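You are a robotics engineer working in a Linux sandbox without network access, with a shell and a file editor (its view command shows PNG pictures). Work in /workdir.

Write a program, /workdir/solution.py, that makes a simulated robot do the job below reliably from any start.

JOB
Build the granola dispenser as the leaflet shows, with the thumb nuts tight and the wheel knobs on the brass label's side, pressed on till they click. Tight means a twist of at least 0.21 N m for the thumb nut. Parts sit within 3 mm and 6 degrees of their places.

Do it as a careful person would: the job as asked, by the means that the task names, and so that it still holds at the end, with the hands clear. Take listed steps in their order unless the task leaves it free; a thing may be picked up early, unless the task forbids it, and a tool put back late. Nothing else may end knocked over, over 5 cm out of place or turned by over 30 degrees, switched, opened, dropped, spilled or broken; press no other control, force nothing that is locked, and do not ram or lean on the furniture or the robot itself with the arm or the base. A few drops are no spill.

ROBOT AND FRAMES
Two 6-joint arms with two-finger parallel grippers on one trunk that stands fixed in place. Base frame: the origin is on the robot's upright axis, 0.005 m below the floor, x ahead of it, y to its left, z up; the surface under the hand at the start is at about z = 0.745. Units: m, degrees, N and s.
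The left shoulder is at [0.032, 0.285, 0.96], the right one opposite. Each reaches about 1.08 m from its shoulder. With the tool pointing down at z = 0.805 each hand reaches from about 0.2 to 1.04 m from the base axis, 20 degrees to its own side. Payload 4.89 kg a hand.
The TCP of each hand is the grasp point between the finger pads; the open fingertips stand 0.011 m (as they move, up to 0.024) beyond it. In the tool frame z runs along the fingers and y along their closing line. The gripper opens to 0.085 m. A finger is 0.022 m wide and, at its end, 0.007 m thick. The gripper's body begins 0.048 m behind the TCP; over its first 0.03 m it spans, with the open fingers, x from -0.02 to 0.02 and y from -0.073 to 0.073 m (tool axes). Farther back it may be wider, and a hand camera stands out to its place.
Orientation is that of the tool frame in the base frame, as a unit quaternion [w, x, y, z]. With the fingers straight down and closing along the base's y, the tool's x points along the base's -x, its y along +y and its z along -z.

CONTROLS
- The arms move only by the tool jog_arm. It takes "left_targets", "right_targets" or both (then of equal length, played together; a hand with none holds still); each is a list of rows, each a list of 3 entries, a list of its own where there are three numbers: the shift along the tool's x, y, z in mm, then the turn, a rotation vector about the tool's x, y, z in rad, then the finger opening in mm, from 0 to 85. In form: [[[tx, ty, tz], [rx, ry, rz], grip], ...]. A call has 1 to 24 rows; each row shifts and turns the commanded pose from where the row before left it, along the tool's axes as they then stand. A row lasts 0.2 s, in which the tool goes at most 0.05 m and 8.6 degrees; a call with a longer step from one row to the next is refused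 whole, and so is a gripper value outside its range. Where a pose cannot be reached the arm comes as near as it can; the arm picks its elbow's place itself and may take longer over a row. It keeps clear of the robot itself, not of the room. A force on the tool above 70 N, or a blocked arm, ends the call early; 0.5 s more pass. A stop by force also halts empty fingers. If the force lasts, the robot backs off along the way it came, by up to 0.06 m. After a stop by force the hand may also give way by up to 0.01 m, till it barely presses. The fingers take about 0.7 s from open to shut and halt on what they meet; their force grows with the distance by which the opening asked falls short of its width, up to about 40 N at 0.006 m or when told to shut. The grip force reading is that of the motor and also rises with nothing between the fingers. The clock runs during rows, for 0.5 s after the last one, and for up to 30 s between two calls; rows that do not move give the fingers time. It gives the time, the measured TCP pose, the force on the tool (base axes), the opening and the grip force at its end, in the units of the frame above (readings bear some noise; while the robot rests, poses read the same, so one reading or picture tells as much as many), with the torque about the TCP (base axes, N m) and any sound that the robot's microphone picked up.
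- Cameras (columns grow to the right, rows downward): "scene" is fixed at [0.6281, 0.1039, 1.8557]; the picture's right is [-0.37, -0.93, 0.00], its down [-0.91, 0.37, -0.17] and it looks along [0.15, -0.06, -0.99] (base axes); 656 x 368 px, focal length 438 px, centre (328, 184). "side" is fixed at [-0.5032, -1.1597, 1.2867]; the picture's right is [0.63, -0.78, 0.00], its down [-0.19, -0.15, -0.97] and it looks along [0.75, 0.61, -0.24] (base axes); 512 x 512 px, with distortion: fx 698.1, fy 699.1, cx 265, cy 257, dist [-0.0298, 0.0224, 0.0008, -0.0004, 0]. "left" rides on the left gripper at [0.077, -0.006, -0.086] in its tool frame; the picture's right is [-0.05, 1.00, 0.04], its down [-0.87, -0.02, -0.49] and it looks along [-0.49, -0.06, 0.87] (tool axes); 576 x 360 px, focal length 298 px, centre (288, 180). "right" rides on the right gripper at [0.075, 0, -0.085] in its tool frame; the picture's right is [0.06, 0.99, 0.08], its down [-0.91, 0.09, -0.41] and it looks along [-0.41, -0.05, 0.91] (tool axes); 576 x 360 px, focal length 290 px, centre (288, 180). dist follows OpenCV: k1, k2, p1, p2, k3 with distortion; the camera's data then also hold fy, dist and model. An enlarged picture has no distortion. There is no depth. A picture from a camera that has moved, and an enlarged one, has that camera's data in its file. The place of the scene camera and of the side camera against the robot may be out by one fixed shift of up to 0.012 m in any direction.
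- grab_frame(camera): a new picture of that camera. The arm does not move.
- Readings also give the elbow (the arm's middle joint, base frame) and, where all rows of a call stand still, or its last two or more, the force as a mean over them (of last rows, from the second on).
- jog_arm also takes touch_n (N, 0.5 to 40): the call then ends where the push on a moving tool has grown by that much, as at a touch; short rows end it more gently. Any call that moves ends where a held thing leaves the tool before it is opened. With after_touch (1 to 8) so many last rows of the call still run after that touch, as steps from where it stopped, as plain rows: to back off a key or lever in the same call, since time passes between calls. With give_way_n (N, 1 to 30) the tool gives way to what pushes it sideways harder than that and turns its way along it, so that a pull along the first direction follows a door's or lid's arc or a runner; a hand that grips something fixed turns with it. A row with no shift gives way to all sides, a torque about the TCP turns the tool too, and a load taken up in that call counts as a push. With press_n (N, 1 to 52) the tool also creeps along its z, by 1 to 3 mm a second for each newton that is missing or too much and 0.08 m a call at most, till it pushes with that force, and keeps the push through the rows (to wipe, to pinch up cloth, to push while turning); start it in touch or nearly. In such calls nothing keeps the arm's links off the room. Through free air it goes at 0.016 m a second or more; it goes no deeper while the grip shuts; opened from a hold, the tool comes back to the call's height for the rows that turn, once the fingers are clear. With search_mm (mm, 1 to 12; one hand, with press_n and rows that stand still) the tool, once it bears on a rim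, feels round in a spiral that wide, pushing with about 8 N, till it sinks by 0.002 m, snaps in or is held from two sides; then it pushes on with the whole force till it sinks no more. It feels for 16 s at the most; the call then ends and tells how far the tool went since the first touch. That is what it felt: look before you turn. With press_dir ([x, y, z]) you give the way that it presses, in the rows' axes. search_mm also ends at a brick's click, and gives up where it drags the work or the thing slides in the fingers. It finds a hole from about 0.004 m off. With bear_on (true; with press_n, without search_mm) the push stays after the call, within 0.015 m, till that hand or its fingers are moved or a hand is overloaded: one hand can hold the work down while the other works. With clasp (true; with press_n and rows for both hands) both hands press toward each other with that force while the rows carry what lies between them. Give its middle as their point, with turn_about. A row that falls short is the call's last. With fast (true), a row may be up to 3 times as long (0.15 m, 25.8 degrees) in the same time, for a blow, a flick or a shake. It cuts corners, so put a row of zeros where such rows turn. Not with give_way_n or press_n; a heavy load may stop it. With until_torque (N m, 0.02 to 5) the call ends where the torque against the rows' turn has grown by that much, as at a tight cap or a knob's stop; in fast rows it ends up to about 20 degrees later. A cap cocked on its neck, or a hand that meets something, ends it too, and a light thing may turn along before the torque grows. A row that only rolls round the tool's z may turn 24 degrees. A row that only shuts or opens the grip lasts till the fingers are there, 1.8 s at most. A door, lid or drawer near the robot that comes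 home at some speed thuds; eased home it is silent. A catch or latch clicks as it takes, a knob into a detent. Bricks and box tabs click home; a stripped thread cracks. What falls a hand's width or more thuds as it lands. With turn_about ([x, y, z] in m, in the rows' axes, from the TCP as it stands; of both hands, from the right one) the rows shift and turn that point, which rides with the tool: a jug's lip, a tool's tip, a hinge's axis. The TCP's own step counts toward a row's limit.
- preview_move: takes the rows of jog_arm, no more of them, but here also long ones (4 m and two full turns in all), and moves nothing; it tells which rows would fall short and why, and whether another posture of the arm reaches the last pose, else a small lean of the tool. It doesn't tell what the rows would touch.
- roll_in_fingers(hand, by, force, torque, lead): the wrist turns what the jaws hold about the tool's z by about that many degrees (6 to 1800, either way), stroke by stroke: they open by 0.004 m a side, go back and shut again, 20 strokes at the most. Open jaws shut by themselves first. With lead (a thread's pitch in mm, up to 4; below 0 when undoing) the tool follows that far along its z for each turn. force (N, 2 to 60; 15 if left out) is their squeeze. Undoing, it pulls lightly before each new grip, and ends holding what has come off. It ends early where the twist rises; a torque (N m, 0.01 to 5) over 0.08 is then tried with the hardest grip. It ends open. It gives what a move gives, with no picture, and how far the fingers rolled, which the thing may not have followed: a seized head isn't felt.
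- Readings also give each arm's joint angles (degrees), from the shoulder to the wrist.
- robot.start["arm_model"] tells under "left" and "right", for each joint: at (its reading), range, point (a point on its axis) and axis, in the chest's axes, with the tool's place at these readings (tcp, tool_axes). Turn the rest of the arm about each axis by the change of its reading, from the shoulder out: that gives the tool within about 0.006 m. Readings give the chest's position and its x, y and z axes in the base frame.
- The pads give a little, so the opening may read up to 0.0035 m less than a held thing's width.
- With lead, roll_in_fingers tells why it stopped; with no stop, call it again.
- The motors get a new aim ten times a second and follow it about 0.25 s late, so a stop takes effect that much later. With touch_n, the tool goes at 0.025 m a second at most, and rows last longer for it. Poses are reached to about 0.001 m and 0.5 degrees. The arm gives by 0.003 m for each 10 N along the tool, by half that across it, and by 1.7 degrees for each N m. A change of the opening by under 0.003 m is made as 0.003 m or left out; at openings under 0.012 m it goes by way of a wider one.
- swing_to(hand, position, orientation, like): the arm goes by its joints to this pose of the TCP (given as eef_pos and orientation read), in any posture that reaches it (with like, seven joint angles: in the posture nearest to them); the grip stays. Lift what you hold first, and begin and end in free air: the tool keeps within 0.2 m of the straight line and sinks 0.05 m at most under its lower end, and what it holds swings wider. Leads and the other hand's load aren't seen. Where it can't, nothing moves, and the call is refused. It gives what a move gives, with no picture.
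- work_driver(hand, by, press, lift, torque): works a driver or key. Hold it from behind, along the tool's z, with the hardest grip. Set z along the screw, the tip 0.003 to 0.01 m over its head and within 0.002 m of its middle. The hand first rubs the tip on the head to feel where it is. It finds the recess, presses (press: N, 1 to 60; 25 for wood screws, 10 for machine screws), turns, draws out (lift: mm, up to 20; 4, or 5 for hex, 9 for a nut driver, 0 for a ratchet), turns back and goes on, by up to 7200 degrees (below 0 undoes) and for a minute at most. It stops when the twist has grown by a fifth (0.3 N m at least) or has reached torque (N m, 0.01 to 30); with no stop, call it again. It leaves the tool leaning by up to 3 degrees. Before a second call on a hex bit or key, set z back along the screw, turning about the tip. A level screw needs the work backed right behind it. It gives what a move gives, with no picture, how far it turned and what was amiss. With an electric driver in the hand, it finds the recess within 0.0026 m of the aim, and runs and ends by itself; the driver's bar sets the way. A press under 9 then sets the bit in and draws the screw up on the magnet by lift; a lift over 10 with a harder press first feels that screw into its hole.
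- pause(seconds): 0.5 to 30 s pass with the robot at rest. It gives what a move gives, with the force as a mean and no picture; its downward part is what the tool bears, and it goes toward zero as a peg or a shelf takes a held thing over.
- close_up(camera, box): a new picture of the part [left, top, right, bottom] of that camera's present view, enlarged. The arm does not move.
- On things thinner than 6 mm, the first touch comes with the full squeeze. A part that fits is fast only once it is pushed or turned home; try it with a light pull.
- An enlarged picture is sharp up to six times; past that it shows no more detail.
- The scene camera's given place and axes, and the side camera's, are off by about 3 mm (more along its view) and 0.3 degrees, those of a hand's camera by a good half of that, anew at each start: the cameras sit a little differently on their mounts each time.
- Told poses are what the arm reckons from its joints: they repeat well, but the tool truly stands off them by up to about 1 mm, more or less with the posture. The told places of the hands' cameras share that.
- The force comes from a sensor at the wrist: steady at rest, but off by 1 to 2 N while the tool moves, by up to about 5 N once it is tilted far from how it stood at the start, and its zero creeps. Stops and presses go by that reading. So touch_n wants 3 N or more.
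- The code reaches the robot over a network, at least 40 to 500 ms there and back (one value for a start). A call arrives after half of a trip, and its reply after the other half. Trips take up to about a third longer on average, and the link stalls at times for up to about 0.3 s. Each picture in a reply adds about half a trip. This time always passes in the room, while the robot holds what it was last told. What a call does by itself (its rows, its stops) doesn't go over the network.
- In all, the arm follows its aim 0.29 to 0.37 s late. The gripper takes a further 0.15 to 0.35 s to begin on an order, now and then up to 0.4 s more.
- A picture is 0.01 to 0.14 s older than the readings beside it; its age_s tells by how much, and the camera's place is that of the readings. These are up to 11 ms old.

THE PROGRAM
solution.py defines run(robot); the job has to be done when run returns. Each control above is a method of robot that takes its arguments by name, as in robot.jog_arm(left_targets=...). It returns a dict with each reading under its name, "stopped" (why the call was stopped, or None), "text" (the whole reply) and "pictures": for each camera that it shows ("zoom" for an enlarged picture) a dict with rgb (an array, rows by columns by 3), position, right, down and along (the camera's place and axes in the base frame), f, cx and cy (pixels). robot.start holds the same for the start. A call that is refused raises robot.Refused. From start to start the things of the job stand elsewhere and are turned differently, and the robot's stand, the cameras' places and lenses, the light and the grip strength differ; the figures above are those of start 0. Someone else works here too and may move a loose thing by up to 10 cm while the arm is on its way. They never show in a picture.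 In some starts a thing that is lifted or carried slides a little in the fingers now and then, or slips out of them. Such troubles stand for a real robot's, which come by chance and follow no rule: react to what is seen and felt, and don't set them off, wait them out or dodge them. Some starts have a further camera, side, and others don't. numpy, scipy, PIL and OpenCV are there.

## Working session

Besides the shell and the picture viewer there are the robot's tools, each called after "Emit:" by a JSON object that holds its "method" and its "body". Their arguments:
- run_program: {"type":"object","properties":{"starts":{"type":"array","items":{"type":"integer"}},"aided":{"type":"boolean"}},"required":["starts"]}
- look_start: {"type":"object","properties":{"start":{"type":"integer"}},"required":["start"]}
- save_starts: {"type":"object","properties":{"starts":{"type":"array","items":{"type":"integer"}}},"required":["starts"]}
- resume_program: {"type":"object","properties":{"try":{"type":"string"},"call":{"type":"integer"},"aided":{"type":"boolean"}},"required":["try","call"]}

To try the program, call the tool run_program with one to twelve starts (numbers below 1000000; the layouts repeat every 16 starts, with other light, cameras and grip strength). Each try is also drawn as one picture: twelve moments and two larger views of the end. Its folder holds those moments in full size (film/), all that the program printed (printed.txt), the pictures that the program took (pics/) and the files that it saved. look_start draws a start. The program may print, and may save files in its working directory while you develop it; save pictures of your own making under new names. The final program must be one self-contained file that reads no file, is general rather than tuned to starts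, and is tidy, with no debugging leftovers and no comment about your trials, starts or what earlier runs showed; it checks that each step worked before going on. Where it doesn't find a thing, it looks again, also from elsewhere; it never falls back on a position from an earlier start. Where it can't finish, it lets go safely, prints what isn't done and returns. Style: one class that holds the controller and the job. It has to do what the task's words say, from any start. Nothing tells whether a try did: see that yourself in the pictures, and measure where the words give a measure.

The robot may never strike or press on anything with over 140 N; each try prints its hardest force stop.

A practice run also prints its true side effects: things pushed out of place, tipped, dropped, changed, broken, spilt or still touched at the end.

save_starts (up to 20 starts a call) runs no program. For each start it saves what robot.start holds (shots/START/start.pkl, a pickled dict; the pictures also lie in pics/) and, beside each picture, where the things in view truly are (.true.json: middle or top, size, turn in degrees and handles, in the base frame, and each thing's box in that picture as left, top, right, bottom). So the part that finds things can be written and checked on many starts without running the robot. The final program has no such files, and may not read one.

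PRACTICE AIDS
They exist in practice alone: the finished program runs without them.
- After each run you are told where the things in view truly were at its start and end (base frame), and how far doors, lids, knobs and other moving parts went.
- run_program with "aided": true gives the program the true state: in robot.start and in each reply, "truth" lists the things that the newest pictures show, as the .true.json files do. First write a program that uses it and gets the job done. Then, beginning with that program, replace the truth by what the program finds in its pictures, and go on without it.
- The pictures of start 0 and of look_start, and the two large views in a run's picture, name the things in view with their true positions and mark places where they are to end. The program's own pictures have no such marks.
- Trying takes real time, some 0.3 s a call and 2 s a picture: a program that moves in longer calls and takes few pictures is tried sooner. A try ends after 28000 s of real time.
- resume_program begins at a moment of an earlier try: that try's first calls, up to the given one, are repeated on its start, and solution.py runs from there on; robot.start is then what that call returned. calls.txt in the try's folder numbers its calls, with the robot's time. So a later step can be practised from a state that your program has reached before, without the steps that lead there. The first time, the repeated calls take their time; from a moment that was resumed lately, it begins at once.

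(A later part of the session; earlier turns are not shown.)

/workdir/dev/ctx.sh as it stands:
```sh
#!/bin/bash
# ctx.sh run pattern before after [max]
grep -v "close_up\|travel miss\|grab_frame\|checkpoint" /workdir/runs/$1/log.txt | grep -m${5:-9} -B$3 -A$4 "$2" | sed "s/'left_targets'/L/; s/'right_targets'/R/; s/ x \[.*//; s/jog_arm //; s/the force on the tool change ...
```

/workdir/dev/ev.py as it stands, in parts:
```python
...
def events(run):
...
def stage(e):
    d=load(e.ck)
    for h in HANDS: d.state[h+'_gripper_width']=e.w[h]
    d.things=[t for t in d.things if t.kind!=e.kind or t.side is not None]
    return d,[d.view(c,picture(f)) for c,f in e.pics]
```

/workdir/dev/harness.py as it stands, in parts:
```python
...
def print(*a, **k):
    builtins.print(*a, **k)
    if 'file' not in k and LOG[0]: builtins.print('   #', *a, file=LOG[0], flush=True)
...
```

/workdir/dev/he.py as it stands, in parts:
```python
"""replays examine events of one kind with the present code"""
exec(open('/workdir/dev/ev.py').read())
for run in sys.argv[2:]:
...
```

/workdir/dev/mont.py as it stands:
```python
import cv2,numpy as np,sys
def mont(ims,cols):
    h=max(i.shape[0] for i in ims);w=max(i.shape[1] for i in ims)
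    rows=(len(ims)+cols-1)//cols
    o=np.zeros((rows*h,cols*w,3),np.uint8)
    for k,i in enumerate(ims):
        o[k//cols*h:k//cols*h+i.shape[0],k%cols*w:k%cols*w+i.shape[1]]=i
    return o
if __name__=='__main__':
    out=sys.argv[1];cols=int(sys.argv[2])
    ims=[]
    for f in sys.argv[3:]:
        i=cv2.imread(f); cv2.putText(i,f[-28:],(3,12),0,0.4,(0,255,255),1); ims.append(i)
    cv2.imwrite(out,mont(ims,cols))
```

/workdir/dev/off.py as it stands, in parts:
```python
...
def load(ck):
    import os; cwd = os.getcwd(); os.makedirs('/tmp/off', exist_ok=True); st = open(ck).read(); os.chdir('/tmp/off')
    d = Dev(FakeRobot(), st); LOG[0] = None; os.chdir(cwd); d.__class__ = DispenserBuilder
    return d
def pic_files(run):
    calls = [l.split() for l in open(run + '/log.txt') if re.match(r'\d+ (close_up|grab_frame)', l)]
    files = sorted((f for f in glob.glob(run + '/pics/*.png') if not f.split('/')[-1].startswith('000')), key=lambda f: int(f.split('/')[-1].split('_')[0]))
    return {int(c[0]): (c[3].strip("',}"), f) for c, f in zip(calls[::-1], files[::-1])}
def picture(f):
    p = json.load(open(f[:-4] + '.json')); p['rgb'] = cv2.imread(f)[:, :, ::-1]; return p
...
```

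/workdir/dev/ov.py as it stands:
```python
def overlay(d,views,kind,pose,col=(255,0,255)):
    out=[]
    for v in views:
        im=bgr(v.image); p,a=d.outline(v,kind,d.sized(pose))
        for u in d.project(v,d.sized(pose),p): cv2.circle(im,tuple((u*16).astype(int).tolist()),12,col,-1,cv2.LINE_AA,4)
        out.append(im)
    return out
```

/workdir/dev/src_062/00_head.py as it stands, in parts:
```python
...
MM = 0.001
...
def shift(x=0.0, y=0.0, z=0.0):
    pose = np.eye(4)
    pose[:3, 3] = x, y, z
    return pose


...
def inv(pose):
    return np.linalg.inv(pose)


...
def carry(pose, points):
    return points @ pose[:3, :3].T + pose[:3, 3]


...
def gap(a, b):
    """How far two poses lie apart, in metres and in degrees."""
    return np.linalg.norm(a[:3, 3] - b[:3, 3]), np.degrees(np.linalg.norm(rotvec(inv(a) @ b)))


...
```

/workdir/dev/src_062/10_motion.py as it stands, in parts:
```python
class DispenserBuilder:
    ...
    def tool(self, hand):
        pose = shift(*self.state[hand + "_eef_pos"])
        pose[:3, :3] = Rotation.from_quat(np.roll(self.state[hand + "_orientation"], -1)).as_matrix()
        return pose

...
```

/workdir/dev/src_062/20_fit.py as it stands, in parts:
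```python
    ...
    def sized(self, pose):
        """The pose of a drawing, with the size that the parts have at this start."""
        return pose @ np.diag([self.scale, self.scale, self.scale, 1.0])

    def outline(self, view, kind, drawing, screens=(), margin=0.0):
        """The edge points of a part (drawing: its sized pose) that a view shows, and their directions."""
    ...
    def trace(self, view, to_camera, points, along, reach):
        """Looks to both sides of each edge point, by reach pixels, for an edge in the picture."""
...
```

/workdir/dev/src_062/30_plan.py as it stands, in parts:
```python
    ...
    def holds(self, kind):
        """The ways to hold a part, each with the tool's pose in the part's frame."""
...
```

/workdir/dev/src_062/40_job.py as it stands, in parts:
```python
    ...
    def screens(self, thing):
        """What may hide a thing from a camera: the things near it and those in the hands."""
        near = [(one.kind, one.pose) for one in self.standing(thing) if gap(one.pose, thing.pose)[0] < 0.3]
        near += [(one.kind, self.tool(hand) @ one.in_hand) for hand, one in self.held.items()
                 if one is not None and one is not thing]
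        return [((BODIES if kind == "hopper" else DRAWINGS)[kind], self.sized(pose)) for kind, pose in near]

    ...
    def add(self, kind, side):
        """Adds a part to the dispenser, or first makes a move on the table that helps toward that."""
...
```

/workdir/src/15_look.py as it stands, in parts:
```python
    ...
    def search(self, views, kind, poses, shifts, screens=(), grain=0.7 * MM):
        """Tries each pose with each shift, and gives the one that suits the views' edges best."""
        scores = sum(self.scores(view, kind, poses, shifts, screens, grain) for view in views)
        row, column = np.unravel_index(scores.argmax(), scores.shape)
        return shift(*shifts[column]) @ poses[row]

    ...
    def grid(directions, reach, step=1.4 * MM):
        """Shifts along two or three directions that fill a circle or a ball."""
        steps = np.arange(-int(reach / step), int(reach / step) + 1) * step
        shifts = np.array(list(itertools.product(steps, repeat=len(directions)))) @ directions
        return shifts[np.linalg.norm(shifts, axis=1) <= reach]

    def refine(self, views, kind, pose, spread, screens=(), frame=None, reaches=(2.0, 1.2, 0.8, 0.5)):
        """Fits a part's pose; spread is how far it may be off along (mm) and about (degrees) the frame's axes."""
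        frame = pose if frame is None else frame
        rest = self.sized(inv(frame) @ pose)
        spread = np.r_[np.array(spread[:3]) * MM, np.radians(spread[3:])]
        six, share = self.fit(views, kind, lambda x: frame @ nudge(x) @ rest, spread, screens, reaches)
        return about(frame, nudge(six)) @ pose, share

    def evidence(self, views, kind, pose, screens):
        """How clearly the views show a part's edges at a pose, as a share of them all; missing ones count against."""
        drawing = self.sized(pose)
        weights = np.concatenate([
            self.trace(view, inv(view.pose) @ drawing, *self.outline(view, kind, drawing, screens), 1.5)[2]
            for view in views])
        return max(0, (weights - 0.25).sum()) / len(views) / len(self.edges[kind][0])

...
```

```bash
cd /workdir; W=170 dev/ctx.sh 062_start145 "hopper doesn't go in" 78 8 1 | grep -v "pause\|# miss"
```

```text
479 {L: 8} 1383.2 l [0.823, 0.0167, 1.053] F[1.7, -1.6, -1.0] w0.0707 g0.0 
   # fit hopper [480] share 0.82 [809.0 -35.5 874.4 | -0.03 0.03 75.12]
   # look hopper moved [0.1 0.1 0.6 | -0.01 0.00 0.01]
   # result [-0.1 -0.1 0.6 | -0.01 0.00 -179.99]
   # STEP add (hopper, -1) True 1383.2 cpu 140
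   # plan cost 8.45 right tilt -45 w 0.057 hopper direct True
481 {L: 24} 1390.4 l [0.505, 0.7147, 1.1271] F[0.5, -0.6, -0.6] w0.0707 g0.0 
482 {L: 9} 1392.9 l [0.2706, 0.7406, 1.0821] F[1.2, -0.7, -0.3] w0.0707 g0.0 
483 {L: 3, touch_n: 12} 1394.2 l [0.2708, 0.7405, 1.08] F[0.9, -1.1, -0.5] w0.0707 g0.1 
484 {R: 24} 1400.7 r [0.9107, -0.561, 1.0287] F[-1.9, -1.0, -0.3] w0.0717 g0.1 
485 {R: 10} 1403.4 r [1.0215, -0.1936, 0.9071] F[-1.4, -0.9, -0.5] w0.0717 g0.1 
486 {R: 3, touch_n: 12} 1404.7 r [1.0192, -0.195, 0.9039] F[-1.3, -1.1, -0.2] w0.0717 g0.1 
   # fit hopper [487] share 0.81 [1063.4 -116.9 741.0 | 0.03 -0.00 -119.70]
   # look hopper moved [0.2 0.2 0.3 | 0.02 0.00 -0.12]
488 {R: 3} 1406.4 r [1.0312, -0.1724, 0.878] F[-1.7, -1.5, -0.2] w0.0717 g0.1 
489 {R: 10, touch_n: 5} 1409.1 r [1.048, -0.1451, 0.8462] F[-1.9, -1.2, -0.7] w0.0717 g0.0 
   # fit hopper [490] share 0.76 [1063.6 -117.1 741.2 | 0.04 -0.01 -119.90]
   # look hopper moved [0.1 0.3 0.2 | 0.01 -0.00 -0.20]
491 {R: 2} 1411.8 r [1.048, -0.1452, 0.8463] F[-1.7, -1.7, -0.5] w0.0567 g38.8 
   # width 0.0567 0.05678023549137773
492 {R: 9} 1415.3 r [0.8515, -0.1826, 1.017] F[-1.7, -1.3, -1.4] w0.0567 g39.8 
493 {R: 3, touch_n: 12} 1416.6 r [0.8524, -0.183, 1.0167] F[-1.4, -0.8, -1.1] w0.0567 g39.2 
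   # fit chute [494] share 0.93 [784.0 -131.2 810.7 | 0.00 -0.03 -104.54]
   # look chute moved [-0.9 0.4 -0.6 | 0.01 0.00 0.34]
   # fit hopper [495] share 0.52 [860.8 -152.6 910.6 | 0.25 -0.24 -105.01]
   # fit hopper [495] share 0.42 [860.5 -153.8 904.4 | 0.19 -0.63 -104.91]
   # in hand change [0.6 0.1 -0.2 | 0.02 -0.20 -0.12]
496 {R: 8} 1419.9 r [0.7764, -0.1618, 1.1566] F[-1.4, -0.8, -1.2] w0.0567 g39.8 
497 {R: 10, touch_n: 12} 1426.6 r [0.7755, -0.1612, 1.0173] F[-1.6, -1.1, -0.8] w0.0567 g39.5 
498 {R: 4} 1428.1 r [0.7759, -0.1621, 0.9967] F[-2.1, -0.4, 2.6] w0.0567 g39.9 
499 {R: 2} 1429.2 r [0.7759, -0.1621, 0.9967] F[-2.1, -0.2, 4.8] w0.0567 g39.6 
500 {R: 2} 1430.2 r [0.7759, -0.1621, 0.9967] F[-1.7, -0.6, 4.6] w0.0567 g39.6 
501 {R: 2} 1431.3 r [0.7763, -0.1616, 0.9969] F[-2.0, -0.4, 5.7] w0.0567 g39.5 
   # at mouth [-0.8 0.0 17.2 | -0.04 0.22 0.06]
502 {R: 3} 1432.6 r [0.7857, -0.1751, 0.9944] F[-2.0, -1.3, -1.3] w0.0567 g39.6 
503 {R: 19, touch_n: 8} 1435.3 r [0.7838, -0.1708, 0.9931] F[-2.0, -1.5, 0.1] w0.0567 g39.0 stopped in row 10: TOUCH
   # after hook [-3.0 1.1 17.1 | -4.92 5.39 -0.52]
505 {R: 9, touch_n: 6} 1437.7 r [0.7843, -0.1714, 0.9924] F[-1.5, -1.5, 0.6] w0.0567 g39.5 stopped in row 4: TOUCH
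   # after descent [-3.2 1.7 16.9 | -5.00 5.71 -0.60]
507 {R: 10, press_n: 7, press_dir: [0.71, -0.0, 0.71]} 1441.4 r [0.7842, -0.1715, 0.992] F[-2.4, -1.0, 5.0] w0.0567 g39.5 
   # after press [-3.9 2.1 16.5 | -4.64 6.09 -0.49]
508 {R: 3, press_n: 8, press_dir: [0.71, -0.0, 0.71], search_mm: 3} 1458.3 r [0.7843, -0.171, 0.992] F[-1.2, -2.4, 6.1] w0.0567 g39.2 the right tool went since the first 
   # after search [-4.0 4.3 16.1 | -4.68 5.65 -3.71]
509 {R: 4} 1459.8 r [0.7843, -0.1702, 1.0097] F[-1.6, -0.9, -2.1] w0.0567 g39.2 
510 {R: 8} 1463.1 r [0.8519, -0.1828, 1.1565] F[-2.2, -0.8, -1.4] w0.0567 g39.9 
511 {R: 10, touch_n: 12} 1469.9 r [0.8544, -0.1823, 1.0163] F[-1.8, -0.9, -1.2] w0.0567 g39.5 
   # fit chute [512] share 0.94 [783.4 -131.1 810.8 | 0.01 -0.02 -103.66]
   # look chute moved [0.0 -0.6 0.1 | 0.01 0.00 0.88]
   # fit hopper [513] share 0.51 [862.0 -151.5 910.2 | -0.12 -0.11 -104.56]
   # fit hopper [513] share 0.43 [861.4 -156.2 909.2 | 0.20 -0.35 -104.65]
   # in hand change [-0.2 0.1 0.2 | 0.04 -0.01 -0.03]
514 {R: 8} 1473.2 r [0.7752, -0.1609, 1.1568] F[-1.4, -0.5, -0.8] w0.0567 g39.5 
515 {R: 10, touch_n: 12} 1479.9 r [0.7763, -0.1623, 1.0162] F[-1.4, -0.7, -1.0] w0.0567 g39.9 
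516 {R: 4} 1481.4 r [0.7761, -0.1628, 0.9968] F[-0.3, -0.3, 2.0] w0.0567 g39.8 
517 {R: 2} 1482.6 r [0.7761, -0.1628, 0.9968] F[-1.2, -0.7, 2.7] w0.0567 g39.7 
518 {R: 2} 1483.7 r [0.776, -0.162, 0.9971] F[0.0, -0.8, 4.5] w0.0567 g39.5 
519 {R: 2} 1484.8 r [0.7764, -0.1623, 0.9968] F[-0.8, -0.7, 5.5] w0.0567 g39.5 
   # at mouth [-0.6 0.6 16.9 | 0.11 0.28 0.11]
520 {R: 3} 1486.1 r [0.7855, -0.1753, 0.9943] F[-2.3, -0.3, 0.5] w0.0567 g39.4 
521 {R: 19, touch_n: 8} 1487.9 r [0.7858, -0.1757, 0.9928] F[-2.4, -1.9, 4.3] w0.0567 g39.8 stopped in row 6: TOUCH
   # after hook [1.4 2.5 16.7 | -5.67 5.33 0.09]
523 {R: 9, touch_n: 6} 1490.2 r [0.7863, -0.176, 0.9928] F[-2.2, -1.4, 1.9] w0.0567 g39.7 stopped in row 4: TOUCH
   # after descent [1.6 2.5 16.8 | -5.74 5.25 0.12]
525 {R: 10, press_n: 7, press_dir: [0.71, -0.0, 0.71]} 1494.0 r [0.7864, -0.1759, 0.9927] F[-2.2, -1.6, 6.3] w0.0567 g39.5 
   # after press [1.1 2.9 16.6 | -5.67 5.33 0.09]
526 {R: 3, press_n: 8, press_dir: [0.71, -0.0, 0.71], search_mm: 3} 1510.8 r [0.7865, -0.1767, 0.9924] F[-2.2, -1.9, 7.0] w0.0567 g39.8 the right tool went since the firs
   # after search [1.4 5.6 16.3 | -5.44 5.33 -2.63]
527 {R: 4} 1512.3 r [0.7862, -0.1759, 1.009] F[-2.0, -1.0, -2.3] w0.0567 g39.8 
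   # Trying again: the hopper doesnt go in.
   # Trying again: the right arm has no room.
   # Trying again: the right arm has no room.
   # Trying again: the right arm has no room.
   # STEP add (hopper, 1) False 1512.3 cpu 146
   # Not clear of the work: the right arm has no room.
528 {R: 24} 1518.6 r [0.3608, -0.7336, 1.1049] F[-0.6, -0.2, -0.8] w0.0567 g39.4 
529 {R: 3} 1519.8 r [0.2699, -0.7393, 1.1005] F[0.1, 0.1, -0.6] w0.0567 g39.5 
530 {R: 4, touch_n: 12} 1521.7 r [0.2701, -0.7399, 1.0802] F[-0.9, 0.0, -0.8] w0.0567 g39.6 
```

```bash
cd /workdir && python3 - <<'E'
import cv2,glob,numpy as np
fs=sorted(glob.glob('runs/062_start145/f_0495*'))
ims=[cv2.imread(f) for f in fs]
cv2.imwrite('v/h145.png',cv2.resize(np.hstack(ims[:2]),None,fx=1.5,fy=1.5))
E
W=150 dev/ctx.sh 062_start140 "hopper doesn't go in" 70 1 1 | grep  "#" | grep -v miss
```

```text
   # result [-0.4 0.1 0.6 | -0.00 -0.00 0.09]
   # STEP add (hopper, 1) True 1221.9 cpu 89
   # plan cost 2.01 left tilt -20 w 0.054 hopper direct True
   # fit hopper [415] share 0.84 [927.2 59.3 730.5 | 0.01 -0.01 -26.85]
   # look hopper moved [2.2 0.8 0.5 | 0.00 -0.00 -1.14]
   # fit hopper [418] share 0.89 [927.3 59.5 730.5 | 0.01 -0.02 -26.85]
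   # look hopper moved [0.0 0.2 -0.1 | 0.00 -0.01 0.00]
   # width 0.0542 0.05426445127649798
   # fit chute [422] share 0.93 [741.8 -192.8 796.9 | 0.01 -0.01 -8.32]
   # look chute moved [0.9 0.5 -0.3 | 0.00 -0.00 -0.58]
   # fit hopper [423] share 0.91 [751.2 -113.9 893.3 | -0.39 -0.00 -8.16]
   # fit hopper [423] share 0.91 [751.2 -113.9 893.4 | -0.40 -0.00 -8.16]
   # in hand change [0.0 0.1 0.5 | 0.13 -0.09 0.05]
   # at mouth [-1.0 -0.6 15.4 | -0.02 0.42 0.21]
   # after hook [0.1 -0.8 7.9 | -0.10 -0.06 0.19]
   # after descent [0.2 -0.7 3.8 | -0.10 -0.06 0.19]
   # after press [0.1 -0.7 3.8 | -0.10 -0.06 0.19]
   # after search [1.8 -2.3 4.1 | 0.19 -0.38 0.01]
   # fit chute [439] share 0.94 [742.3 -193.7 797.0 | 0.01 -0.01 -8.67]
   # look chute moved [0.6 -0.9 0.1 | 0.00 -0.00 -0.35]
   # fit hopper [440] share 0.47 [752.7 -113.2 893.1 | 0.28 0.32 -8.52]
   # fit hopper [440] share 0.93 [752.8 -113.0 890.1 | 0.41 0.36 -8.50]
   # in hand change [1.3 0.0 2.9 | -0.20 0.18 0.13]
   # at mouth [0.1 0.1 15.8 | -0.05 -0.00 0.22]
   # after hook [-0.7 -1.7 14.7 | -3.35 -2.01 0.02]
   # after descent [-0.4 -0.5 6.4 | -3.15 -1.99 0.17]
   # after press [-0.5 -0.7 6.4 | -3.04 -1.87 0.18]
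   # after search [0.4 -1.3 5.9 | -2.47 -2.30 0.39]
   # Trying again: the hopper doesnt go in.
```

View /workdir/v/h145.png

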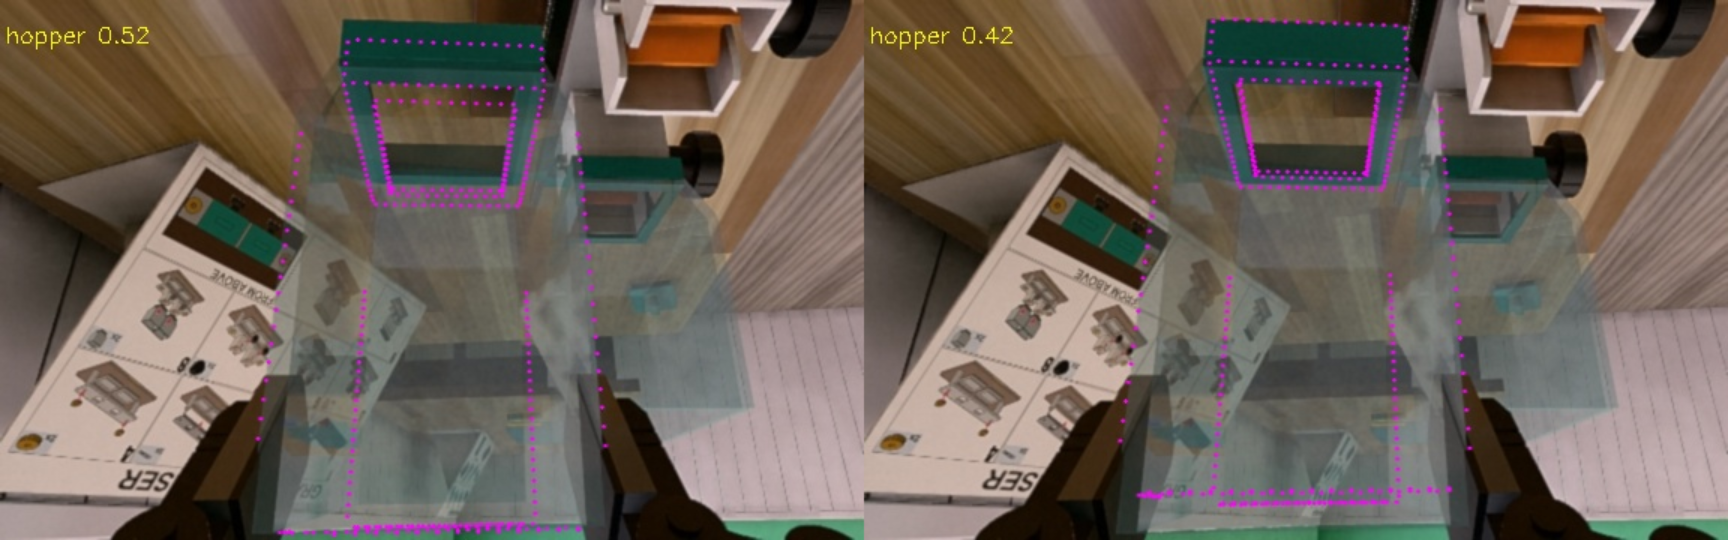

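```bash
cd /workdir && cat dev/ih.py | head -40; W=150 dev/ctx.sh 062_start140 "lid doesn't go in" 150 60 1 | grep  "#" | grep -v "miss\|look\|width"
```

```text
exec(open('/workdir/dev/off.py').read())
cv2.setNumThreads(1)
N=[]
def note(*a): N.append(a)
R={}
for run in sorted(sum((glob.glob('/workdir/runs/'+a) for a in sys.argv[1:]),[])):
    cks=sorted(glob.glob(run+'/ck*'))
    if not cks: continue
    d=load(cks[0]); pf=pic_files(run); first=False
    for l in open(run+'/log.txt'):
        m=re.search(r'plan cost (\S+) (\w+) tilt (\S+) w (\S+) (\w+) direct True',l)
        if m: hand,tilt,w,kind=m[2],int(m[3]),float(m[4]),m[5]; first=True
        m=re.search(r'# fit \w+ \[(\d+)\]',l)
        if m: n=int(m[1])
        if 'in hand change' in l and first:
            first=False
            if kind in('hopper','wheel'): continue
            hold=next(h for h in d.holds(kind) if h.tilt==tilt and abs(h.width-w)<.002)
            p=picture(pf[n][1]); d.state[hand+'_gripper_width']=hold.width; v=d.view(hand,p)
            d.snap=lambda *a:v; d.tool=lambda h:v.tool; sh=[]; rf=DispenserBuilder.refine
            def refine(*a,**k):
                o=rf(d,*a,**k); sh.append(round(o[1],2)); return o
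            d.refine=refine
            d.held[hand]=SimpleNamespace(kind=kind,hold=hold,in_hand=inv(hold.pose))
            try: d.look_in_hand(hand)
            except RuntimeError as e: builtins.print(e)
            f=lambda s:np.array([float(x) for x in re.findall(r'-?\d+\.\d+',s)])
            a,b=f(l),f(N[-1][1]); R.setdefault(kind,[]).append(np.r_[b,max(sh)])
            if np.abs(a-b).max()>1.2 or np.abs(b).max()>2.5: builtins.print(run[-11:],n,kind,tilt,a,b,*sh)
for k,v in R.items(): builtins.print(k,len(v),np.median(v,0),np.percentile(np.abs(v),85,axis=0)[:6],np.min(v,0)[6])
   # Trying again: the hopper doesnt go in.
   # spot hopper 0.48
   # rests [np.float64(0.407), np.float64(0.0), np.float64(0.001), np.float64(0.004)]
   # examined hopper 0.407 3 [927.4 58.6 730.5 | -0.07 0.07 152.89]
   # plan cost 0.81 left tilt -20 w 0.054 hopper direct True
   # fit hopper [483] share 0.80 [927.3 58.7 730.5 | 0.06 -0.08 -27.06]
   # fit hopper [486] share 0.90 [927.2 58.8 730.6 | 0.06 -0.08 -27.03]
   # fit chute [490] share 0.93 [741.3 -193.5 797.0 | 0.01 -0.02 -8.36]
   # fit hopper [491] share 0.94 [755.3 -115.2 892.9 | -0.22 -0.09 -8.68]
   # fit hopper [491] share 0.94 [755.3 -115.2 892.9 | -0.22 -0.09 -8.68]
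   # in hand change [-0.0 0.1 0.4 | 0.05 0.04 -0.17]
   # at mouth [0.4 0.3 15.0 | 0.13 -0.13 -0.07]
   # after hook [0.1 -0.3 7.7 | -0.11 -0.26 0.00]
   # after descent [0.2 -0.3 0.5 | -0.11 -0.26 0.00]
   # fit hopper [503] share 0.92 [741.4 -193.6 857.7 | 0.01 -0.03 -8.44]
   # result [0.1 -0.2 0.5 | 0.00 -0.01 -0.08]
   # STEP add (hopper, -1) True 1492.9 cpu 128
   # plan cost 5.32 right tilt -20 w 0.037 lid direct True
   # fit lid [509] share 0.85 [769.9 -382.8 730.3 | -0.01 -0.00 -96.32]
   # fit lid [512] share 0.74 [769.7 -382.6 730.3 | -0.00 -0.00 -96.26]
   # fit hopper [517] share 0.89 [835.6 -206.4 857.6 | 0.02 -0.02 -7.76]
   # fit lid [518] share 0.20 [840.5 -168.6 993.2 | -0.25 -0.07 -8.02]
   # fit lid [518] share 0.59 [840.2 -169.9 982.8 | -0.24 0.04 -8.19]
   # in hand change [5.0 -0.0 9.2 | 0.04 0.07 0.04]
   # at mouth [-0.4 0.2 10.1 | -0.18 0.03 -0.02]
   # after hook [0.2 -0.1 2.6 | -0.08 -0.23 0.10]
   # after descent [0.2 -0.1 -0.6 | -0.07 -0.22 0.01]
   # fit lid [527] share 0.60 [835.7 -205.7 961.6 | 0.00 -0.02 -7.54]
   # result [0.1 0.7 -0.4 | -0.02 0.00 0.22]
   # STEP add (lid, 1) True 1556.0 cpu 132
   # plan cost 5.96 left tilt -30 w 0.037 lid direct True
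   # fit lid [534] share 0.90 [839.6 -41.3 730.4 | 0.00 0.00 -160.34]
   # fit lid [537] share 0.75 [839.3 -41.0 730.5 | 0.00 0.00 -160.40]
   # fit hopper [541] share 0.81 [741.9 -194.0 857.6 | 0.01 -0.03 -8.47]
   # fit lid [542] share 0.69 [717.6 -159.6 1033.3 | 0.28 0.11 172.18]
   # fit lid [542] share 0.73 [717.7 -161.0 1029.5 | 0.40 0.20 172.10]
   # in hand change [1.1 0.0 -1.2 | -0.02 -0.11 0.02]
   # at mouth [-0.1 0.2 10.4 | -0.11 -0.29 -179.92]
   # after hook [-0.6 0.5 4.3 | -0.20 -0.21 -179.90]
   # after descent [-0.1 0.5 4.3 | 0.03 -0.12 -179.88]
   # after press [0.0 0.3 4.1 | 0.11 -0.03 -179.85]
   # after search [0.9 -1.8 3.7 | -0.30 0.11 179.18]
   # fit hopper [554] share 0.80 [742.6 -194.7 857.9 | -0.00 -0.04 -8.41]
   # fit lid [555] share 0.68 [718.1 -161.8 1033.7 | 0.03 -0.10 171.57]
   # fit lid [555] share 0.67 [718.1 -162.6 1030.1 | -0.20 -0.15 171.56]
   # in hand change [-0.4 0.0 -0.2 | -0.14 -0.01 0.05]
   # at mouth [0.2 0.3 9.9 | -0.21 0.12 179.94]
   # after hook [-0.5 -0.2 3.9 | -0.03 -0.23 -179.98]
   # after descent [-0.7 0.0 4.0 | -0.01 -0.20 179.94]
   # after press [-0.6 -0.3 3.7 | 0.29 -0.02 179.99]
   # after search [-1.9 0.6 3.1 | 0.42 0.32 -178.75]
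   # Trying again: the lid doesnt go in.
   # Trying again: the lid slipped out of the fingers.
   # spot lid 0.56
   # rests [np.float64(0.161), np.float64(0.036), np.float64(0.039)]
   # examined lid 0.161 3 [861.5 -20.3 730.4 | 0.34 0.02 8.02]
   # plan cost 6.16 left tilt -30 w 0.037 lid direct True
   # fit lid [596] share 0.85 [861.6 -20.4 730.5 | -0.33 -0.02 -172.39]
   # fit lid [599] share 0.73 [861.5 -20.2 730.4 | -0.33 -0.02 -172.33]
   # fit hopper [603] share 0.92 [741.6 -193.8 857.9 | -0.01 -0.05 -7.32]
   # fit lid [604] share 0.83 [719.4 -163.0 1033.0 | 0.31 0.75 171.83]
   # fit lid [604] share 0.82 [719.4 -163.0 1033.0 | 0.30 0.75 171.83]
   # in hand change [0.1 0.2 -0.1 | -0.42 -0.35 -0.03]
   # at mouth [-0.3 -0.3 9.9 | 0.17 -0.13 -179.94]
   # after hook [-0.4 -1.2 1.9 | 0.01 -0.14 -179.95]
   # after descent [-0.6 -1.0 0.2 | -0.02 -0.01 -179.82]
   # fit lid [613] share 0.83 [741.1 -195.0 962.0 | 0.02 0.05 172.73]
   # result [-0.2 -1.3 -0.3 | 0.01 0.00 -179.95]
   # STEP add (lid, -1) True 1796.1 cpu 159
   # The dispenser is built.
```

```bash
cd /workdir && cat > dev/ih2.py <<'E'
"""recorded in-hand looks: kept against slid fit"""
exec(open('/workdir/dev/off.py').read())
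cv2.setNumThreads(1)
def cases(pats):
  for run in sorted(sum((glob.glob('/workdir/runs/'+a) for a in pats),[])):
    cks=sorted(glob.glob(run+'/ck*'))
    if not cks: continue
    d=load(cks[0]); pf=pic_files(run); first=False; L=open(run+'/log.txt').read().split('\n')
    for i,l in enumerate(L):
        m=re.search(r'plan cost (\S+) (\w+) tilt (\S+) w (\S+) (\w+) direct True',l)
        if m: hand,tilt,w,kind=m[2],int(m[3]),float(m[4]),m[5]; first=True
        m=re.search(r'# fit \w+ \[(\d+)\]',l)
        if m: n=int(m[1])
        if 'in hand change' in l and first:
            first=False
            f=lambda s:np.array([float(x) for x in re.findall(r'-?\d+\.\d+',s)])
            p=picture(pf[n][1]); d.state[hand+'_gripper_width']=w; v=d.view(hand,p); at=f(L[i-2])[1:4]/1000
            hold=min((h for h in d.holds(kind) if h.tilt==tilt and abs(h.width-w)<.002),key=lambda h:np.linalg.norm((v.tool@inv(h.pose))[:3,3]-at))
            z=[]
            for x in L[i+1:i+40]:
                if 'fit' in x or 'Trying' in x: break
                if re.search('after (descent|press|wiggle)|# thread',x): z.append(f(x)[-4])
            yield SimpleNamespace(run=run[-12:],n=n,d=d,v=v,hand=hand,kind=kind,hold=hold,was=f(l),short=z[-1] if z else None)
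if __name__=='__main__':
  cnt=0
  for c in cases(sys.argv[1:]):
    d,view,kind=c.d,c.v,c.kind; pose=view.tool@inv(c.hold.pose); frame=view.tool@shift(*carry(inv(c.hold.pose),c.hold.middle)); cnt+=1
    slides = d.grid(frame[:3, [0, 2]].T, 0.013, MM)
    rough = d.search([view], kind, [pose], slides[slides @ frame[:3, 2] > -1.5 * MM])
    spread = (3, 0.4, 3, 0.7, 0.7, 0.7)
    F=[d.refine([view], kind, pose, spread, frame=frame, reaches=(1.0, 0.8, 0.5)), d.refine([view], kind, rough, spread, frame=frame)]
    if gap(F[0][0],F[1][0])[0]>.0013:
        builtins.print(c.run[:3]+c.run[9:],c.n,kind,c.hold.tilt,*['%s sh %.2f ev %.3f |'%((1000*(P-pose)[:3,3]).round(0).astype(int),s,d.evidence([view],kind,P,())) for P,s in F],'took %.1f'%np.linalg.norm(c.was[:3]),'short',c.short,flush=True)
  builtins.print(cnt)
E
export OMP_NUM_THREADS=1; (timeout 570 python3 dev/ih2.py "033*" "037*"  > /tmp/h0 2>&1 & timeout 570 python3 dev/ih2.py "052*" "057*" "062*" > /tmp/h1 2>&1; wait); cat /tmp/h0 /tmp/h1
```

```text
033102 262 wheel 0 [0 0 0] sh 0.37 ev 0.032 | [-1  0 -6] sh 0.84 ev 0.181 | took 6.4 short -0.5
/03t91 386 hopper -20 [0 0 0] sh 0.45 ev 0.216 | [ 0 -2  0] sh 0.85 ev 0.224 | took 1.1 short 0.3
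/03t93 443 lid -30 [-1  0  0] sh 0.51 ev 0.090 | [1 0 0] sh 0.77 ev 0.114 | took 0.9 short -0.0
/03t94 127 bridge -10 [0 0 0] sh 0.27 ev 0.051 | [ 1  0 -5] sh 0.57 ev 0.220 | took 5.5 short 0.6
/03t94 272 wheel 0 [-1  0  1] sh 0.65 ev 0.131 | [1 0 0] sh 0.84 ev 0.172 | took 1.4 short 0.0
/03t96 257 chute -45 [0 0 0] sh 0.93 ev 0.105 | [-2  0 -1] sh 0.85 ev 0.103 | took 0.2 short 19.4
/03t97 68 dish -20 [ 0  0 -1] sh 0.53 ev 0.178 | [ 0 -1 -3] sh 0.88 ev 0.352 | took 2.9 short 0.1
/03t97 536 hopper -45 [ 0 -1  0] sh 0.73 ev 0.187 | [ 0  2 -1] sh 0.36 ev 0.203 | took 0.2 short 0.3
/03t99 251 wheel 30 [-1  0  1] sh 0.59 ev 0.198 | [ 0  0 -1] sh 0.91 ev 0.228 | took 0.9 short -0.4
037103 364 hopper 0 [ 0  0 -1] sh 0.26 ev 0.205 | [ 0  1 -1] sh 0.83 ev 0.286 | took 1.0 short -0.2
037104 285 knob 60 [1 0 0] sh 0.63 ev 0.040 | [0 0 1] sh 0.91 ev 0.139 | took 1.2 short -0.7
037105 319 wheel 0 [-1  0  0] sh 0.55 ev 0.063 | [ 0  0 -3] sh 0.86 ev 0.220 | took 3.0 short -0.2
037106 184 chute -38 [-1  0  0] sh 0.20 ev 0.068 | [ 0  0 -5] sh 0.73 ev 0.178 | took 4.8 short 20.2
037106 227 wheel 10 [ 0  1 -1] sh 0.70 ev 0.152 | [0 0 1] sh 0.87 ev 0.196 | took 1.0 short 0.7
037106 392 lid 45 [0 1 0] sh 0.89 ev 0.062 | [ 0  0 -2] sh 0.82 ev 0.062 | took 0.7 short -0.2
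037108 255 wheel 0 [-1  0  1] sh 0.62 ev 0.177 | [ 0  0 -1] sh 0.84 ev 0.224 | took 0.6 short 0.0
037108 273 wheel 45 [ 1  0 -1] sh 0.91 ev 0.219 | [0 0 1] sh 0.82 ev 0.214 | took 1.0 short -0.8
037108 371 hopper 0 [-1  0  0] sh 0.38 ev 0.151 | [ 0  0 -6] sh 0.91 ev 0.355 | took 5.6 short -0.1
037108 395 hopper -20 [0 0 0] sh 0.22 ev 0.199 | [ 0  0 -5] sh 0.91 ev 0.372 | took 5.0 short 0.1
037109 83 dish 0 [0 0 0] sh 0.40 ev 0.237 | [1 0 0] sh 0.89 ev 0.356 | took 1.5 short 0.0
037109 234 chute -45 [1 0 1] sh 0.99 ev 0.077 | [0 0 0] sh 0.81 ev 0.090 | took 0.8 short -0.1
037112 345 wheel 0 [-1  0  1] sh 0.65 ev 0.066 | [ 1  0 -3] sh 0.89 ev 0.236 | took 2.8 short 0.6
037112 560 lid -20 [ 0  0 -1] sh 0.80 ev 0.129 | [ 1  0 -1] sh 0.77 ev 0.100 | took 0.6 short -0.8
037113 69 dish -20 [ 0 -1  1] sh 0.46 ev 0.197 | [0 0 1] sh 0.82 ev 0.318 | took 1.2 short 1.4
037113 106 dish 0 [0 0 0] sh 0.46 ev 0.239 | [ 0 -2  0] sh 0.84 ev 0.354 | took 1.7 short 3.5
037113 214 chute 0 [0 0 0] sh 0.59 ev 0.164 | [ 1 -1  0] sh 0.90 ev 0.193 | took 1.1 short 19.8
037113 439 knob 60 [1 0 0] sh 0.88 ev 0.136 | [ 7 -2 -3] sh 0.72 ev 0.086 | took 0.7 short -0.5
037113 497 hopper -45 [0 0 0] sh 0.73 ev 0.188 | [ 3  9 -6] sh 0.46 ev 0.152 | took 0.8 short 0.7
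037114 85 dish 0 [0 0 0] sh 0.45 ev 0.089 | [ 0  0 -3] sh 0.87 ev 0.353 | took 3.4 short -0.1
037114 430 knob -45 [0 0 1] sh 0.94 ev 0.229 | [ 0 -1  0] sh 0.94 ev 0.233 | took 1.2 short 0.1
037114 607 lid -20 [0 0 0] sh 0.40 ev 0.034 | [-1 -1 -2] sh 0.78 ev 0.143 | took 2.7 short -0.1
361
052115 77 dish -20 [0 0 0] sh 0.36 ev 0.059 | [ 0  0 -5] sh 0.56 ev 0.306 | took 5.4 short -0.7
052115 194 chute -10 [0 0 0] sh 0.52 ev 0.111 | [-1  0  0] sh 0.97 ev 0.165 | took 1.7 short -0.0
052117 332 knob 60 [3 1 0] sh 0.47 ev 0.056 | [-1 -1  1] sh 0.89 ev 0.133 | took 1.6 short 0.1
052117 432 lid -20 [-1 -1  1] sh 0.23 ev 0.047 | [-1 -1 -4] sh 0.63 ev 0.149 | took 4.0 short 0.2
052117 459 lid -20 [0 0 0] sh 0.36 ev 0.000 | [ 0  0 -3] sh 0.64 ev 0.132 | took 2.9 short -0.1
052128 298 wheel 0 [-1  0  1] sh 0.71 ev 0.201 | [0 0 0] sh 0.90 ev 0.240 | took 0.6 short 0.2
052128 466 lid -20 [0 0 0] sh 0.89 ev 0.124 | [1 0 0] sh 0.66 ev 0.102 | took 0.4 short 0.0
057130 145 dish 0 [0 0 0] sh 0.49 ev 0.249 | [0 1 1] sh 0.89 ev 0.363 | took 1.2 short 5.1
057132 90 dish 0 [0 0 0] sh 0.39 ev 0.242 | [ 0 -1  0] sh 0.82 ev 0.326 | took 1.2 short 0.6
057132 470 wheel 0 [0 0 0] sh 0.15 ev 0.000 | [ 0  0 -6] sh 0.83 ev 0.183 | took 5.6 short 1.0
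057133 97 dish 10 [0 1 0] sh 0.50 ev 0.259 | [ 0 -1  0] sh 0.84 ev 0.366 | took 1.4 short 0.5
057134 74 dish -20 [0 0 0] sh 0.49 ev 0.064 | [ 0  0 -5] sh 0.71 ev 0.311 | took 5.4 short -0.5
057134 445 wheel 0 [-1  0  0] sh 0.46 ev 0.068 | [ 0  0 -5] sh 0.89 ev 0.228 | took 4.7 short 0.4
057136 159 bridge 0 [ 0  0 -2] sh 0.28 ev 0.154 | [ 0  0 -5] sh 0.93 ev 0.210 | took 4.9 short 1.8
057137 65 dish -20 [-1  0  0] sh 0.79 ev 0.317 | [ 1  0 -1] sh 0.84 ev 0.318 | took 0.6 short 0.4
062140 518 lid -20 [0 0 0] sh 0.20 ev 0.000 | [  0  -2 -10] sh 0.59 ev 0.112 | took 10.5 short -0.6
062140 542 lid -30 [0 2 0] sh 0.68 ev 0.102 | [ 0  0 -3] sh 0.73 ev 0.160 | took 1.6 short 4.1
062141 290 wheel 0 [ 1  0 -1] sh 0.76 ev 0.187 | [0 0 1] sh 0.88 ev 0.221 | took 0.8 short -0.2
062142 276 wheel 0 [-1  0  1] sh 0.42 ev 0.033 | [ 1  0 -4] sh 0.80 ev 0.161 | took 4.3 short -0.6
062143 64 dish 0 [ 0  0 -1] sh 0.85 ev 0.354 | [ 0  0 -2] sh 0.55 ev 0.347 | took 0.6 short 4.8
062143 365 knob 60 [ 0  0 -1] sh 0.88 ev 0.154 | [ 5  0 -3] sh 0.43 ev 0.044 | took 0.8 short -0.5
062145 471 hopper 38 [ 0 -1 -3] sh 0.65 ev 0.201 | [ 0 -1 -5] sh 0.91 ev 0.231 | took 5.0 short 0.6
062145 495 hopper -45 [0 0 0] sh 0.53 ev 0.135 | [ 0 -1 -6] sh 0.42 ev 0.140 | took 0.6 short 16.5
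062146 124 bridge 10 [0 0 1] sh 0.30 ev 0.042 | [ 0  0 -7] sh 0.67 ev 0.152 | took 6.7 short -0.6
062146 589 knob -45 [ 1  0 -2] sh 0.72 ev 0.147 | [ 1  0 -1] sh 0.94 ev 0.228 | took 1.7 short -1.6
292
```

```bash
cd /workdir && cat > dev/ih3.py <<'E'
exec(open('/workdir/dev/ih2.py').read().split("if __name__")[0])
def ev2(d,view,kind,P):
    D=d.sized(P); found,nrm,w=d.trace(view,inv(view.pose)@D,*d.outline(view,kind,D),1.5)
    return ((w-.25)/(cdist(found,found)<2).sum(1)).sum()/len(d.edges[kind][0])
cnt=0
for c in cases(sys.argv[1:]):
    d,view,kind=c.d,c.v,c.kind; pose=view.tool@inv(c.hold.pose); frame=view.tool@shift(*carry(inv(c.hold.pose),c.hold.middle)); cnt+=1
    if kind not in('hopper','lid','chute','nut'): continue
    spread = (3, 0.4, 3, 0.7, 0.7, 0.7)
    slides = d.grid(frame[:3, [0, 2]].T, 0.013, MM)
    slides=slides[(slides[:,2]<2*MM)&(np.hypot(slides[:,0],slides[:,1])<2.5*MM)]
    rough = d.search([view], kind, [pose], slides)
    F=[d.refine([view], kind, pose, spread, frame=frame, reaches=(1.0, 0.8, 0.5)), d.refine([view], kind, rough, spread, frame=frame, reaches=(1.0, 0.8, 0.5))]
    if gap(F[0][0],F[1][0])[0]>.0013:
        builtins.print(c.run[:3]+c.run[9:],c.n,kind,c.hold.tilt,*['%s sh %.2f ev %.3f %.3f |'%((1000*(P-pose)[:3,3]).round(0).astype(int),s,d.evidence([view],kind,P,()),ev2(d,view,kind,P)) for P,s in F],'took %.1f'%np.linalg.norm(c.was[:3]),'short',c.short,flush=True)
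E
export OMP_NUM_THREADS=1; (timeout 570 python3 dev/ih3.py "033*" "037*"  > /tmp/h0 2>&1 & timeout 570 python3 dev/ih3.py "052*" "057*" "062*" > /tmp/h1 2>&1; wait); cat /tmp/h0 /tmp/h1
```

```text
033102 465 lid 10 [0 0 1] sh 0.75 ev 0.102 0.101 | [ 0 -1 -1] sh 0.62 ev 0.076 0.076 | took 0.5 short -0.3
/03t91 386 hopper -20 [0 0 0] sh 0.45 ev 0.216 0.140 | [ 0 -2  0] sh 0.85 ev 0.224 0.155 | took 1.1 short 0.3
/03t93 443 lid -30 [-1  0  0] sh 0.51 ev 0.090 0.090 | [1 0 0] sh 0.77 ev 0.114 0.114 | took 0.9 short -0.0
/03t95 416 lid -20 [0 0 0] sh 0.63 ev 0.098 0.098 | [-2  0  0] sh 0.40 ev 0.098 0.098 | took 0.2 short 0.2
/03t96 257 chute -45 [0 0 0] sh 0.93 ev 0.105 0.081 | [-2  0 -1] sh 0.85 ev 0.098 0.073 | took 0.2 short 19.4
/03t97 536 hopper -45 [ 0 -1  0] sh 0.73 ev 0.187 0.123 | [ 0  2 -1] sh 0.40 ev 0.203 0.124 | took 0.2 short 0.3
/03t99 421 lid 20 [0 0 0] sh 0.91 ev 0.143 0.125 | [ 0  0 -1] sh 0.88 ev 0.133 0.125 | took 0.4 short 0.1
037103 364 hopper 0 [ 0  0 -1] sh 0.26 ev 0.205 0.123 | [ 0  1 -1] sh 0.83 ev 0.287 0.168 | took 1.0 short -0.2
037103 405 lid -20 [1 0 0] sh 0.59 ev 0.134 0.134 | [ 2  0 -1] sh 0.58 ev 0.108 0.108 | took 0.6 short 0.3
037106 184 chute -38 [-1  0  0] sh 0.20 ev 0.068 0.060 | [ 0  0 -5] sh 0.74 ev 0.178 0.167 | took 4.8 short 20.2
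037106 392 lid 45 [0 1 0] sh 0.89 ev 0.062 0.062 | [ 0  0 -2] sh 0.82 ev 0.062 0.062 | took 0.7 short -0.2
037108 371 hopper 0 [-1  0  0] sh 0.38 ev 0.151 0.083 | [ 0  0 -6] sh 0.90 ev 0.355 0.201 | took 5.6 short -0.1
037108 395 hopper -20 [0 0 0] sh 0.22 ev 0.199 0.126 | [ 0  0 -5] sh 0.91 ev 0.372 0.241 | took 5.0 short 0.1
037108 441 lid 20 [ 0  0 -1] sh 0.22 ev 0.016 0.021 | [ 0 -1 -3] sh 0.70 ev 0.133 0.111 | took 1.0 short -0.4
037109 234 chute -45 [1 0 1] sh 0.99 ev 0.077 0.070 | [ 2  0 -1] sh 0.62 ev 0.059 0.052 | took 0.8 short -0.1
037110 486 lid 20 [ 0  0 -1] sh 0.85 ev 0.139 0.119 | [ 0  0 -2] sh 0.83 ev 0.132 0.111 | took 0.5 short -0.0
037112 560 lid -20 [ 0  0 -1] sh 0.80 ev 0.129 0.117 | [ 1  0 -1] sh 0.75 ev 0.100 0.098 | took 0.6 short -0.8
037113 214 chute 0 [0 0 0] sh 0.59 ev 0.164 0.162 | [ 1 -1  0] sh 0.91 ev 0.193 0.190 | took 1.1 short 19.8
037114 569 lid 20 [0 0 0] sh 0.75 ev 0.136 0.123 | [ 1  1 -2] sh 0.75 ev 0.113 0.100 | took 0.2 short 0.5
037114 607 lid -20 [0 0 0] sh 0.40 ev 0.034 0.034 | [-1 -1 -3] sh 0.71 ev 0.130 0.130 | took 2.7 short -0.1
052115 194 chute -10 [0 0 0] sh 0.52 ev 0.111 0.110 | [-1  0  0] sh 0.85 ev 0.157 0.155 | took 1.7 short -0.0
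052115 465 lid 20 [0 0 0] sh 0.76 ev 0.139 0.121 | [ 0  0 -1] sh 0.77 ev 0.116 0.097 | took 0.2 short 0.3
052117 432 lid -20 [-1 -1  1] sh 0.23 ev 0.047 0.046 | [-1 -1 -4] sh 0.56 ev 0.128 0.128 | took 4.0 short 0.2
052117 459 lid -20 [0 0 0] sh 0.36 ev 0.000 -0.002 | [ 0  0 -3] sh 0.42 ev 0.105 0.105 | took 2.9 short -0.1
052128 445 lid -20 [0 0 0] sh 0.77 ev 0.139 0.139 | [ 0  1 -2] sh 0.67 ev 0.125 0.125 | took 0.4 short -0.3
057136 646 lid -20 [-1  0  1] sh 0.74 ev 0.141 0.141 | [ 2  1 -2] sh 0.05 ev 0.099 0.099 | took 1.3 short 0.6
062140 518 lid -20 [0 0 0] sh 0.20 ev 0.000 -0.028 | [  0  -2 -10] sh 0.58 ev 0.112 0.112 | took 10.5 short -0.6
062140 542 lid -30 [0 2 0] sh 0.68 ev 0.102 0.102 | [ 0  0 -3] sh 0.72 ev 0.159 0.159 | took 1.6 short 4.1
062141 466 lid 20 [ 0  0 -1] sh 0.73 ev 0.126 0.105 | [ 0 -1 -3] sh 0.82 ev 0.128 0.105 | took 0.4 short 0.4
062145 471 hopper 38 [ 0 -1 -3] sh 0.65 ev 0.201 0.124 | [ 0 -1 -5] sh 0.91 ev 0.231 0.138 | took 5.0 short 0.6
062145 495 hopper -45 [0 0 0] sh 0.53 ev 0.135 0.072 | [ 0 -1 -6] sh 0.41 ev 0.139 0.101 | took 0.6 short 16.5
062146 664 hopper 0 [-1  0  0] sh 0.83 ev 0.234 0.143 | [ 0 -1  0] sh 0.65 ev 0.228 0.127 | took 0.5 short 0.7
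```

```bash
cd /workdir && cat > dev/ev3.py <<'E'
exec(open('/workdir/dev/ev.py').read())
def ev2(d,views,kind,P,scr):
    t=0
    for view in views:
        D=d.sized(P); found,nrm,w=d.trace(view,inv(view.pose)@D,*d.outline(view,kind,D,scr),1.5)
        t+=((w-.25)/(cdist(found,found)<2).sum(1)).sum()
    return t/len(d.edges[kind][0])/len(views)
R={}
for run in sys.argv[1:]:
  try:
    for e in events(run[5:]):
        if e.ev<0.03: continue
        d,V=stage(e); t=SimpleNamespace(kind=e.kind,pose=e.pose); s=d.screens(t)
        R.setdefault(e.kind,set()).add((round(d.evidence(V,e.kind,e.pose,s),2),round(ev2(d,V,e.kind,e.pose,s),2)))
  except Exception as x: builtins.print(run,repr(x))
for k,v in R.items(): builtins.print(k,*['%d>%d'%(a*100,b*100) for a,b in sorted(v)])
E
timeout 570 python3 dev/ev3.py runs/05[2-9]* runs/06*
```

```text
runs/053_start127 KeyError('left_gripper_width')
chute 16>13 17>16 18>17 18>18 19>17 19>18 20>18 20>19 22>21 23>21 24>22
hopper 0>-2 1>-2 1>0 2>-4 2>-1 2>0 3>-1 3>0 4>0 7>3 7>5 8>3 8>4 10>3 10>8 10>10 11>6 11>10 12>6 12>10 12>11 13>8 14>8 14>11 15>9 15>10 16>10 17>10 18>10 18>11 18>13 19>11 19>12 20>11 20>12 21>11 21>14 22>12 22>13 22>14 23>15 24>14 24>15 27>17 28>18 29>16 29>17 30>18 30>19 32>19 33>20 34>21 41>26
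dish 34>31 35>34 36>34 37>33 38>35 38>36
wheel 23>21 24>21 25>19 27>23 28>25 29>25 31>27 31>28 32>28
knob 0>-3 0>-2 1>-2 1>-1 1>1 2>-1 2>0 2>1 2>2 3>0 3>1 3>2 3>3 4>0 4>2 4>3 4>4 5>3 6>4 6>5 18>17 19>18 20>19 21>19 22>20 22>21 22>22 23>22 23>23 24>23 26>24 26>25 26>26 27>26 29>28 31>30 32>30 35>34 36>33 37>35
nut 18>17 21>19 21>20 21>21 22>21 22>22 23>22 26>25 27>23 27>26 28>27 29>25 29>28 30>28
lid 16>15 17>15 17>16 19>16
```

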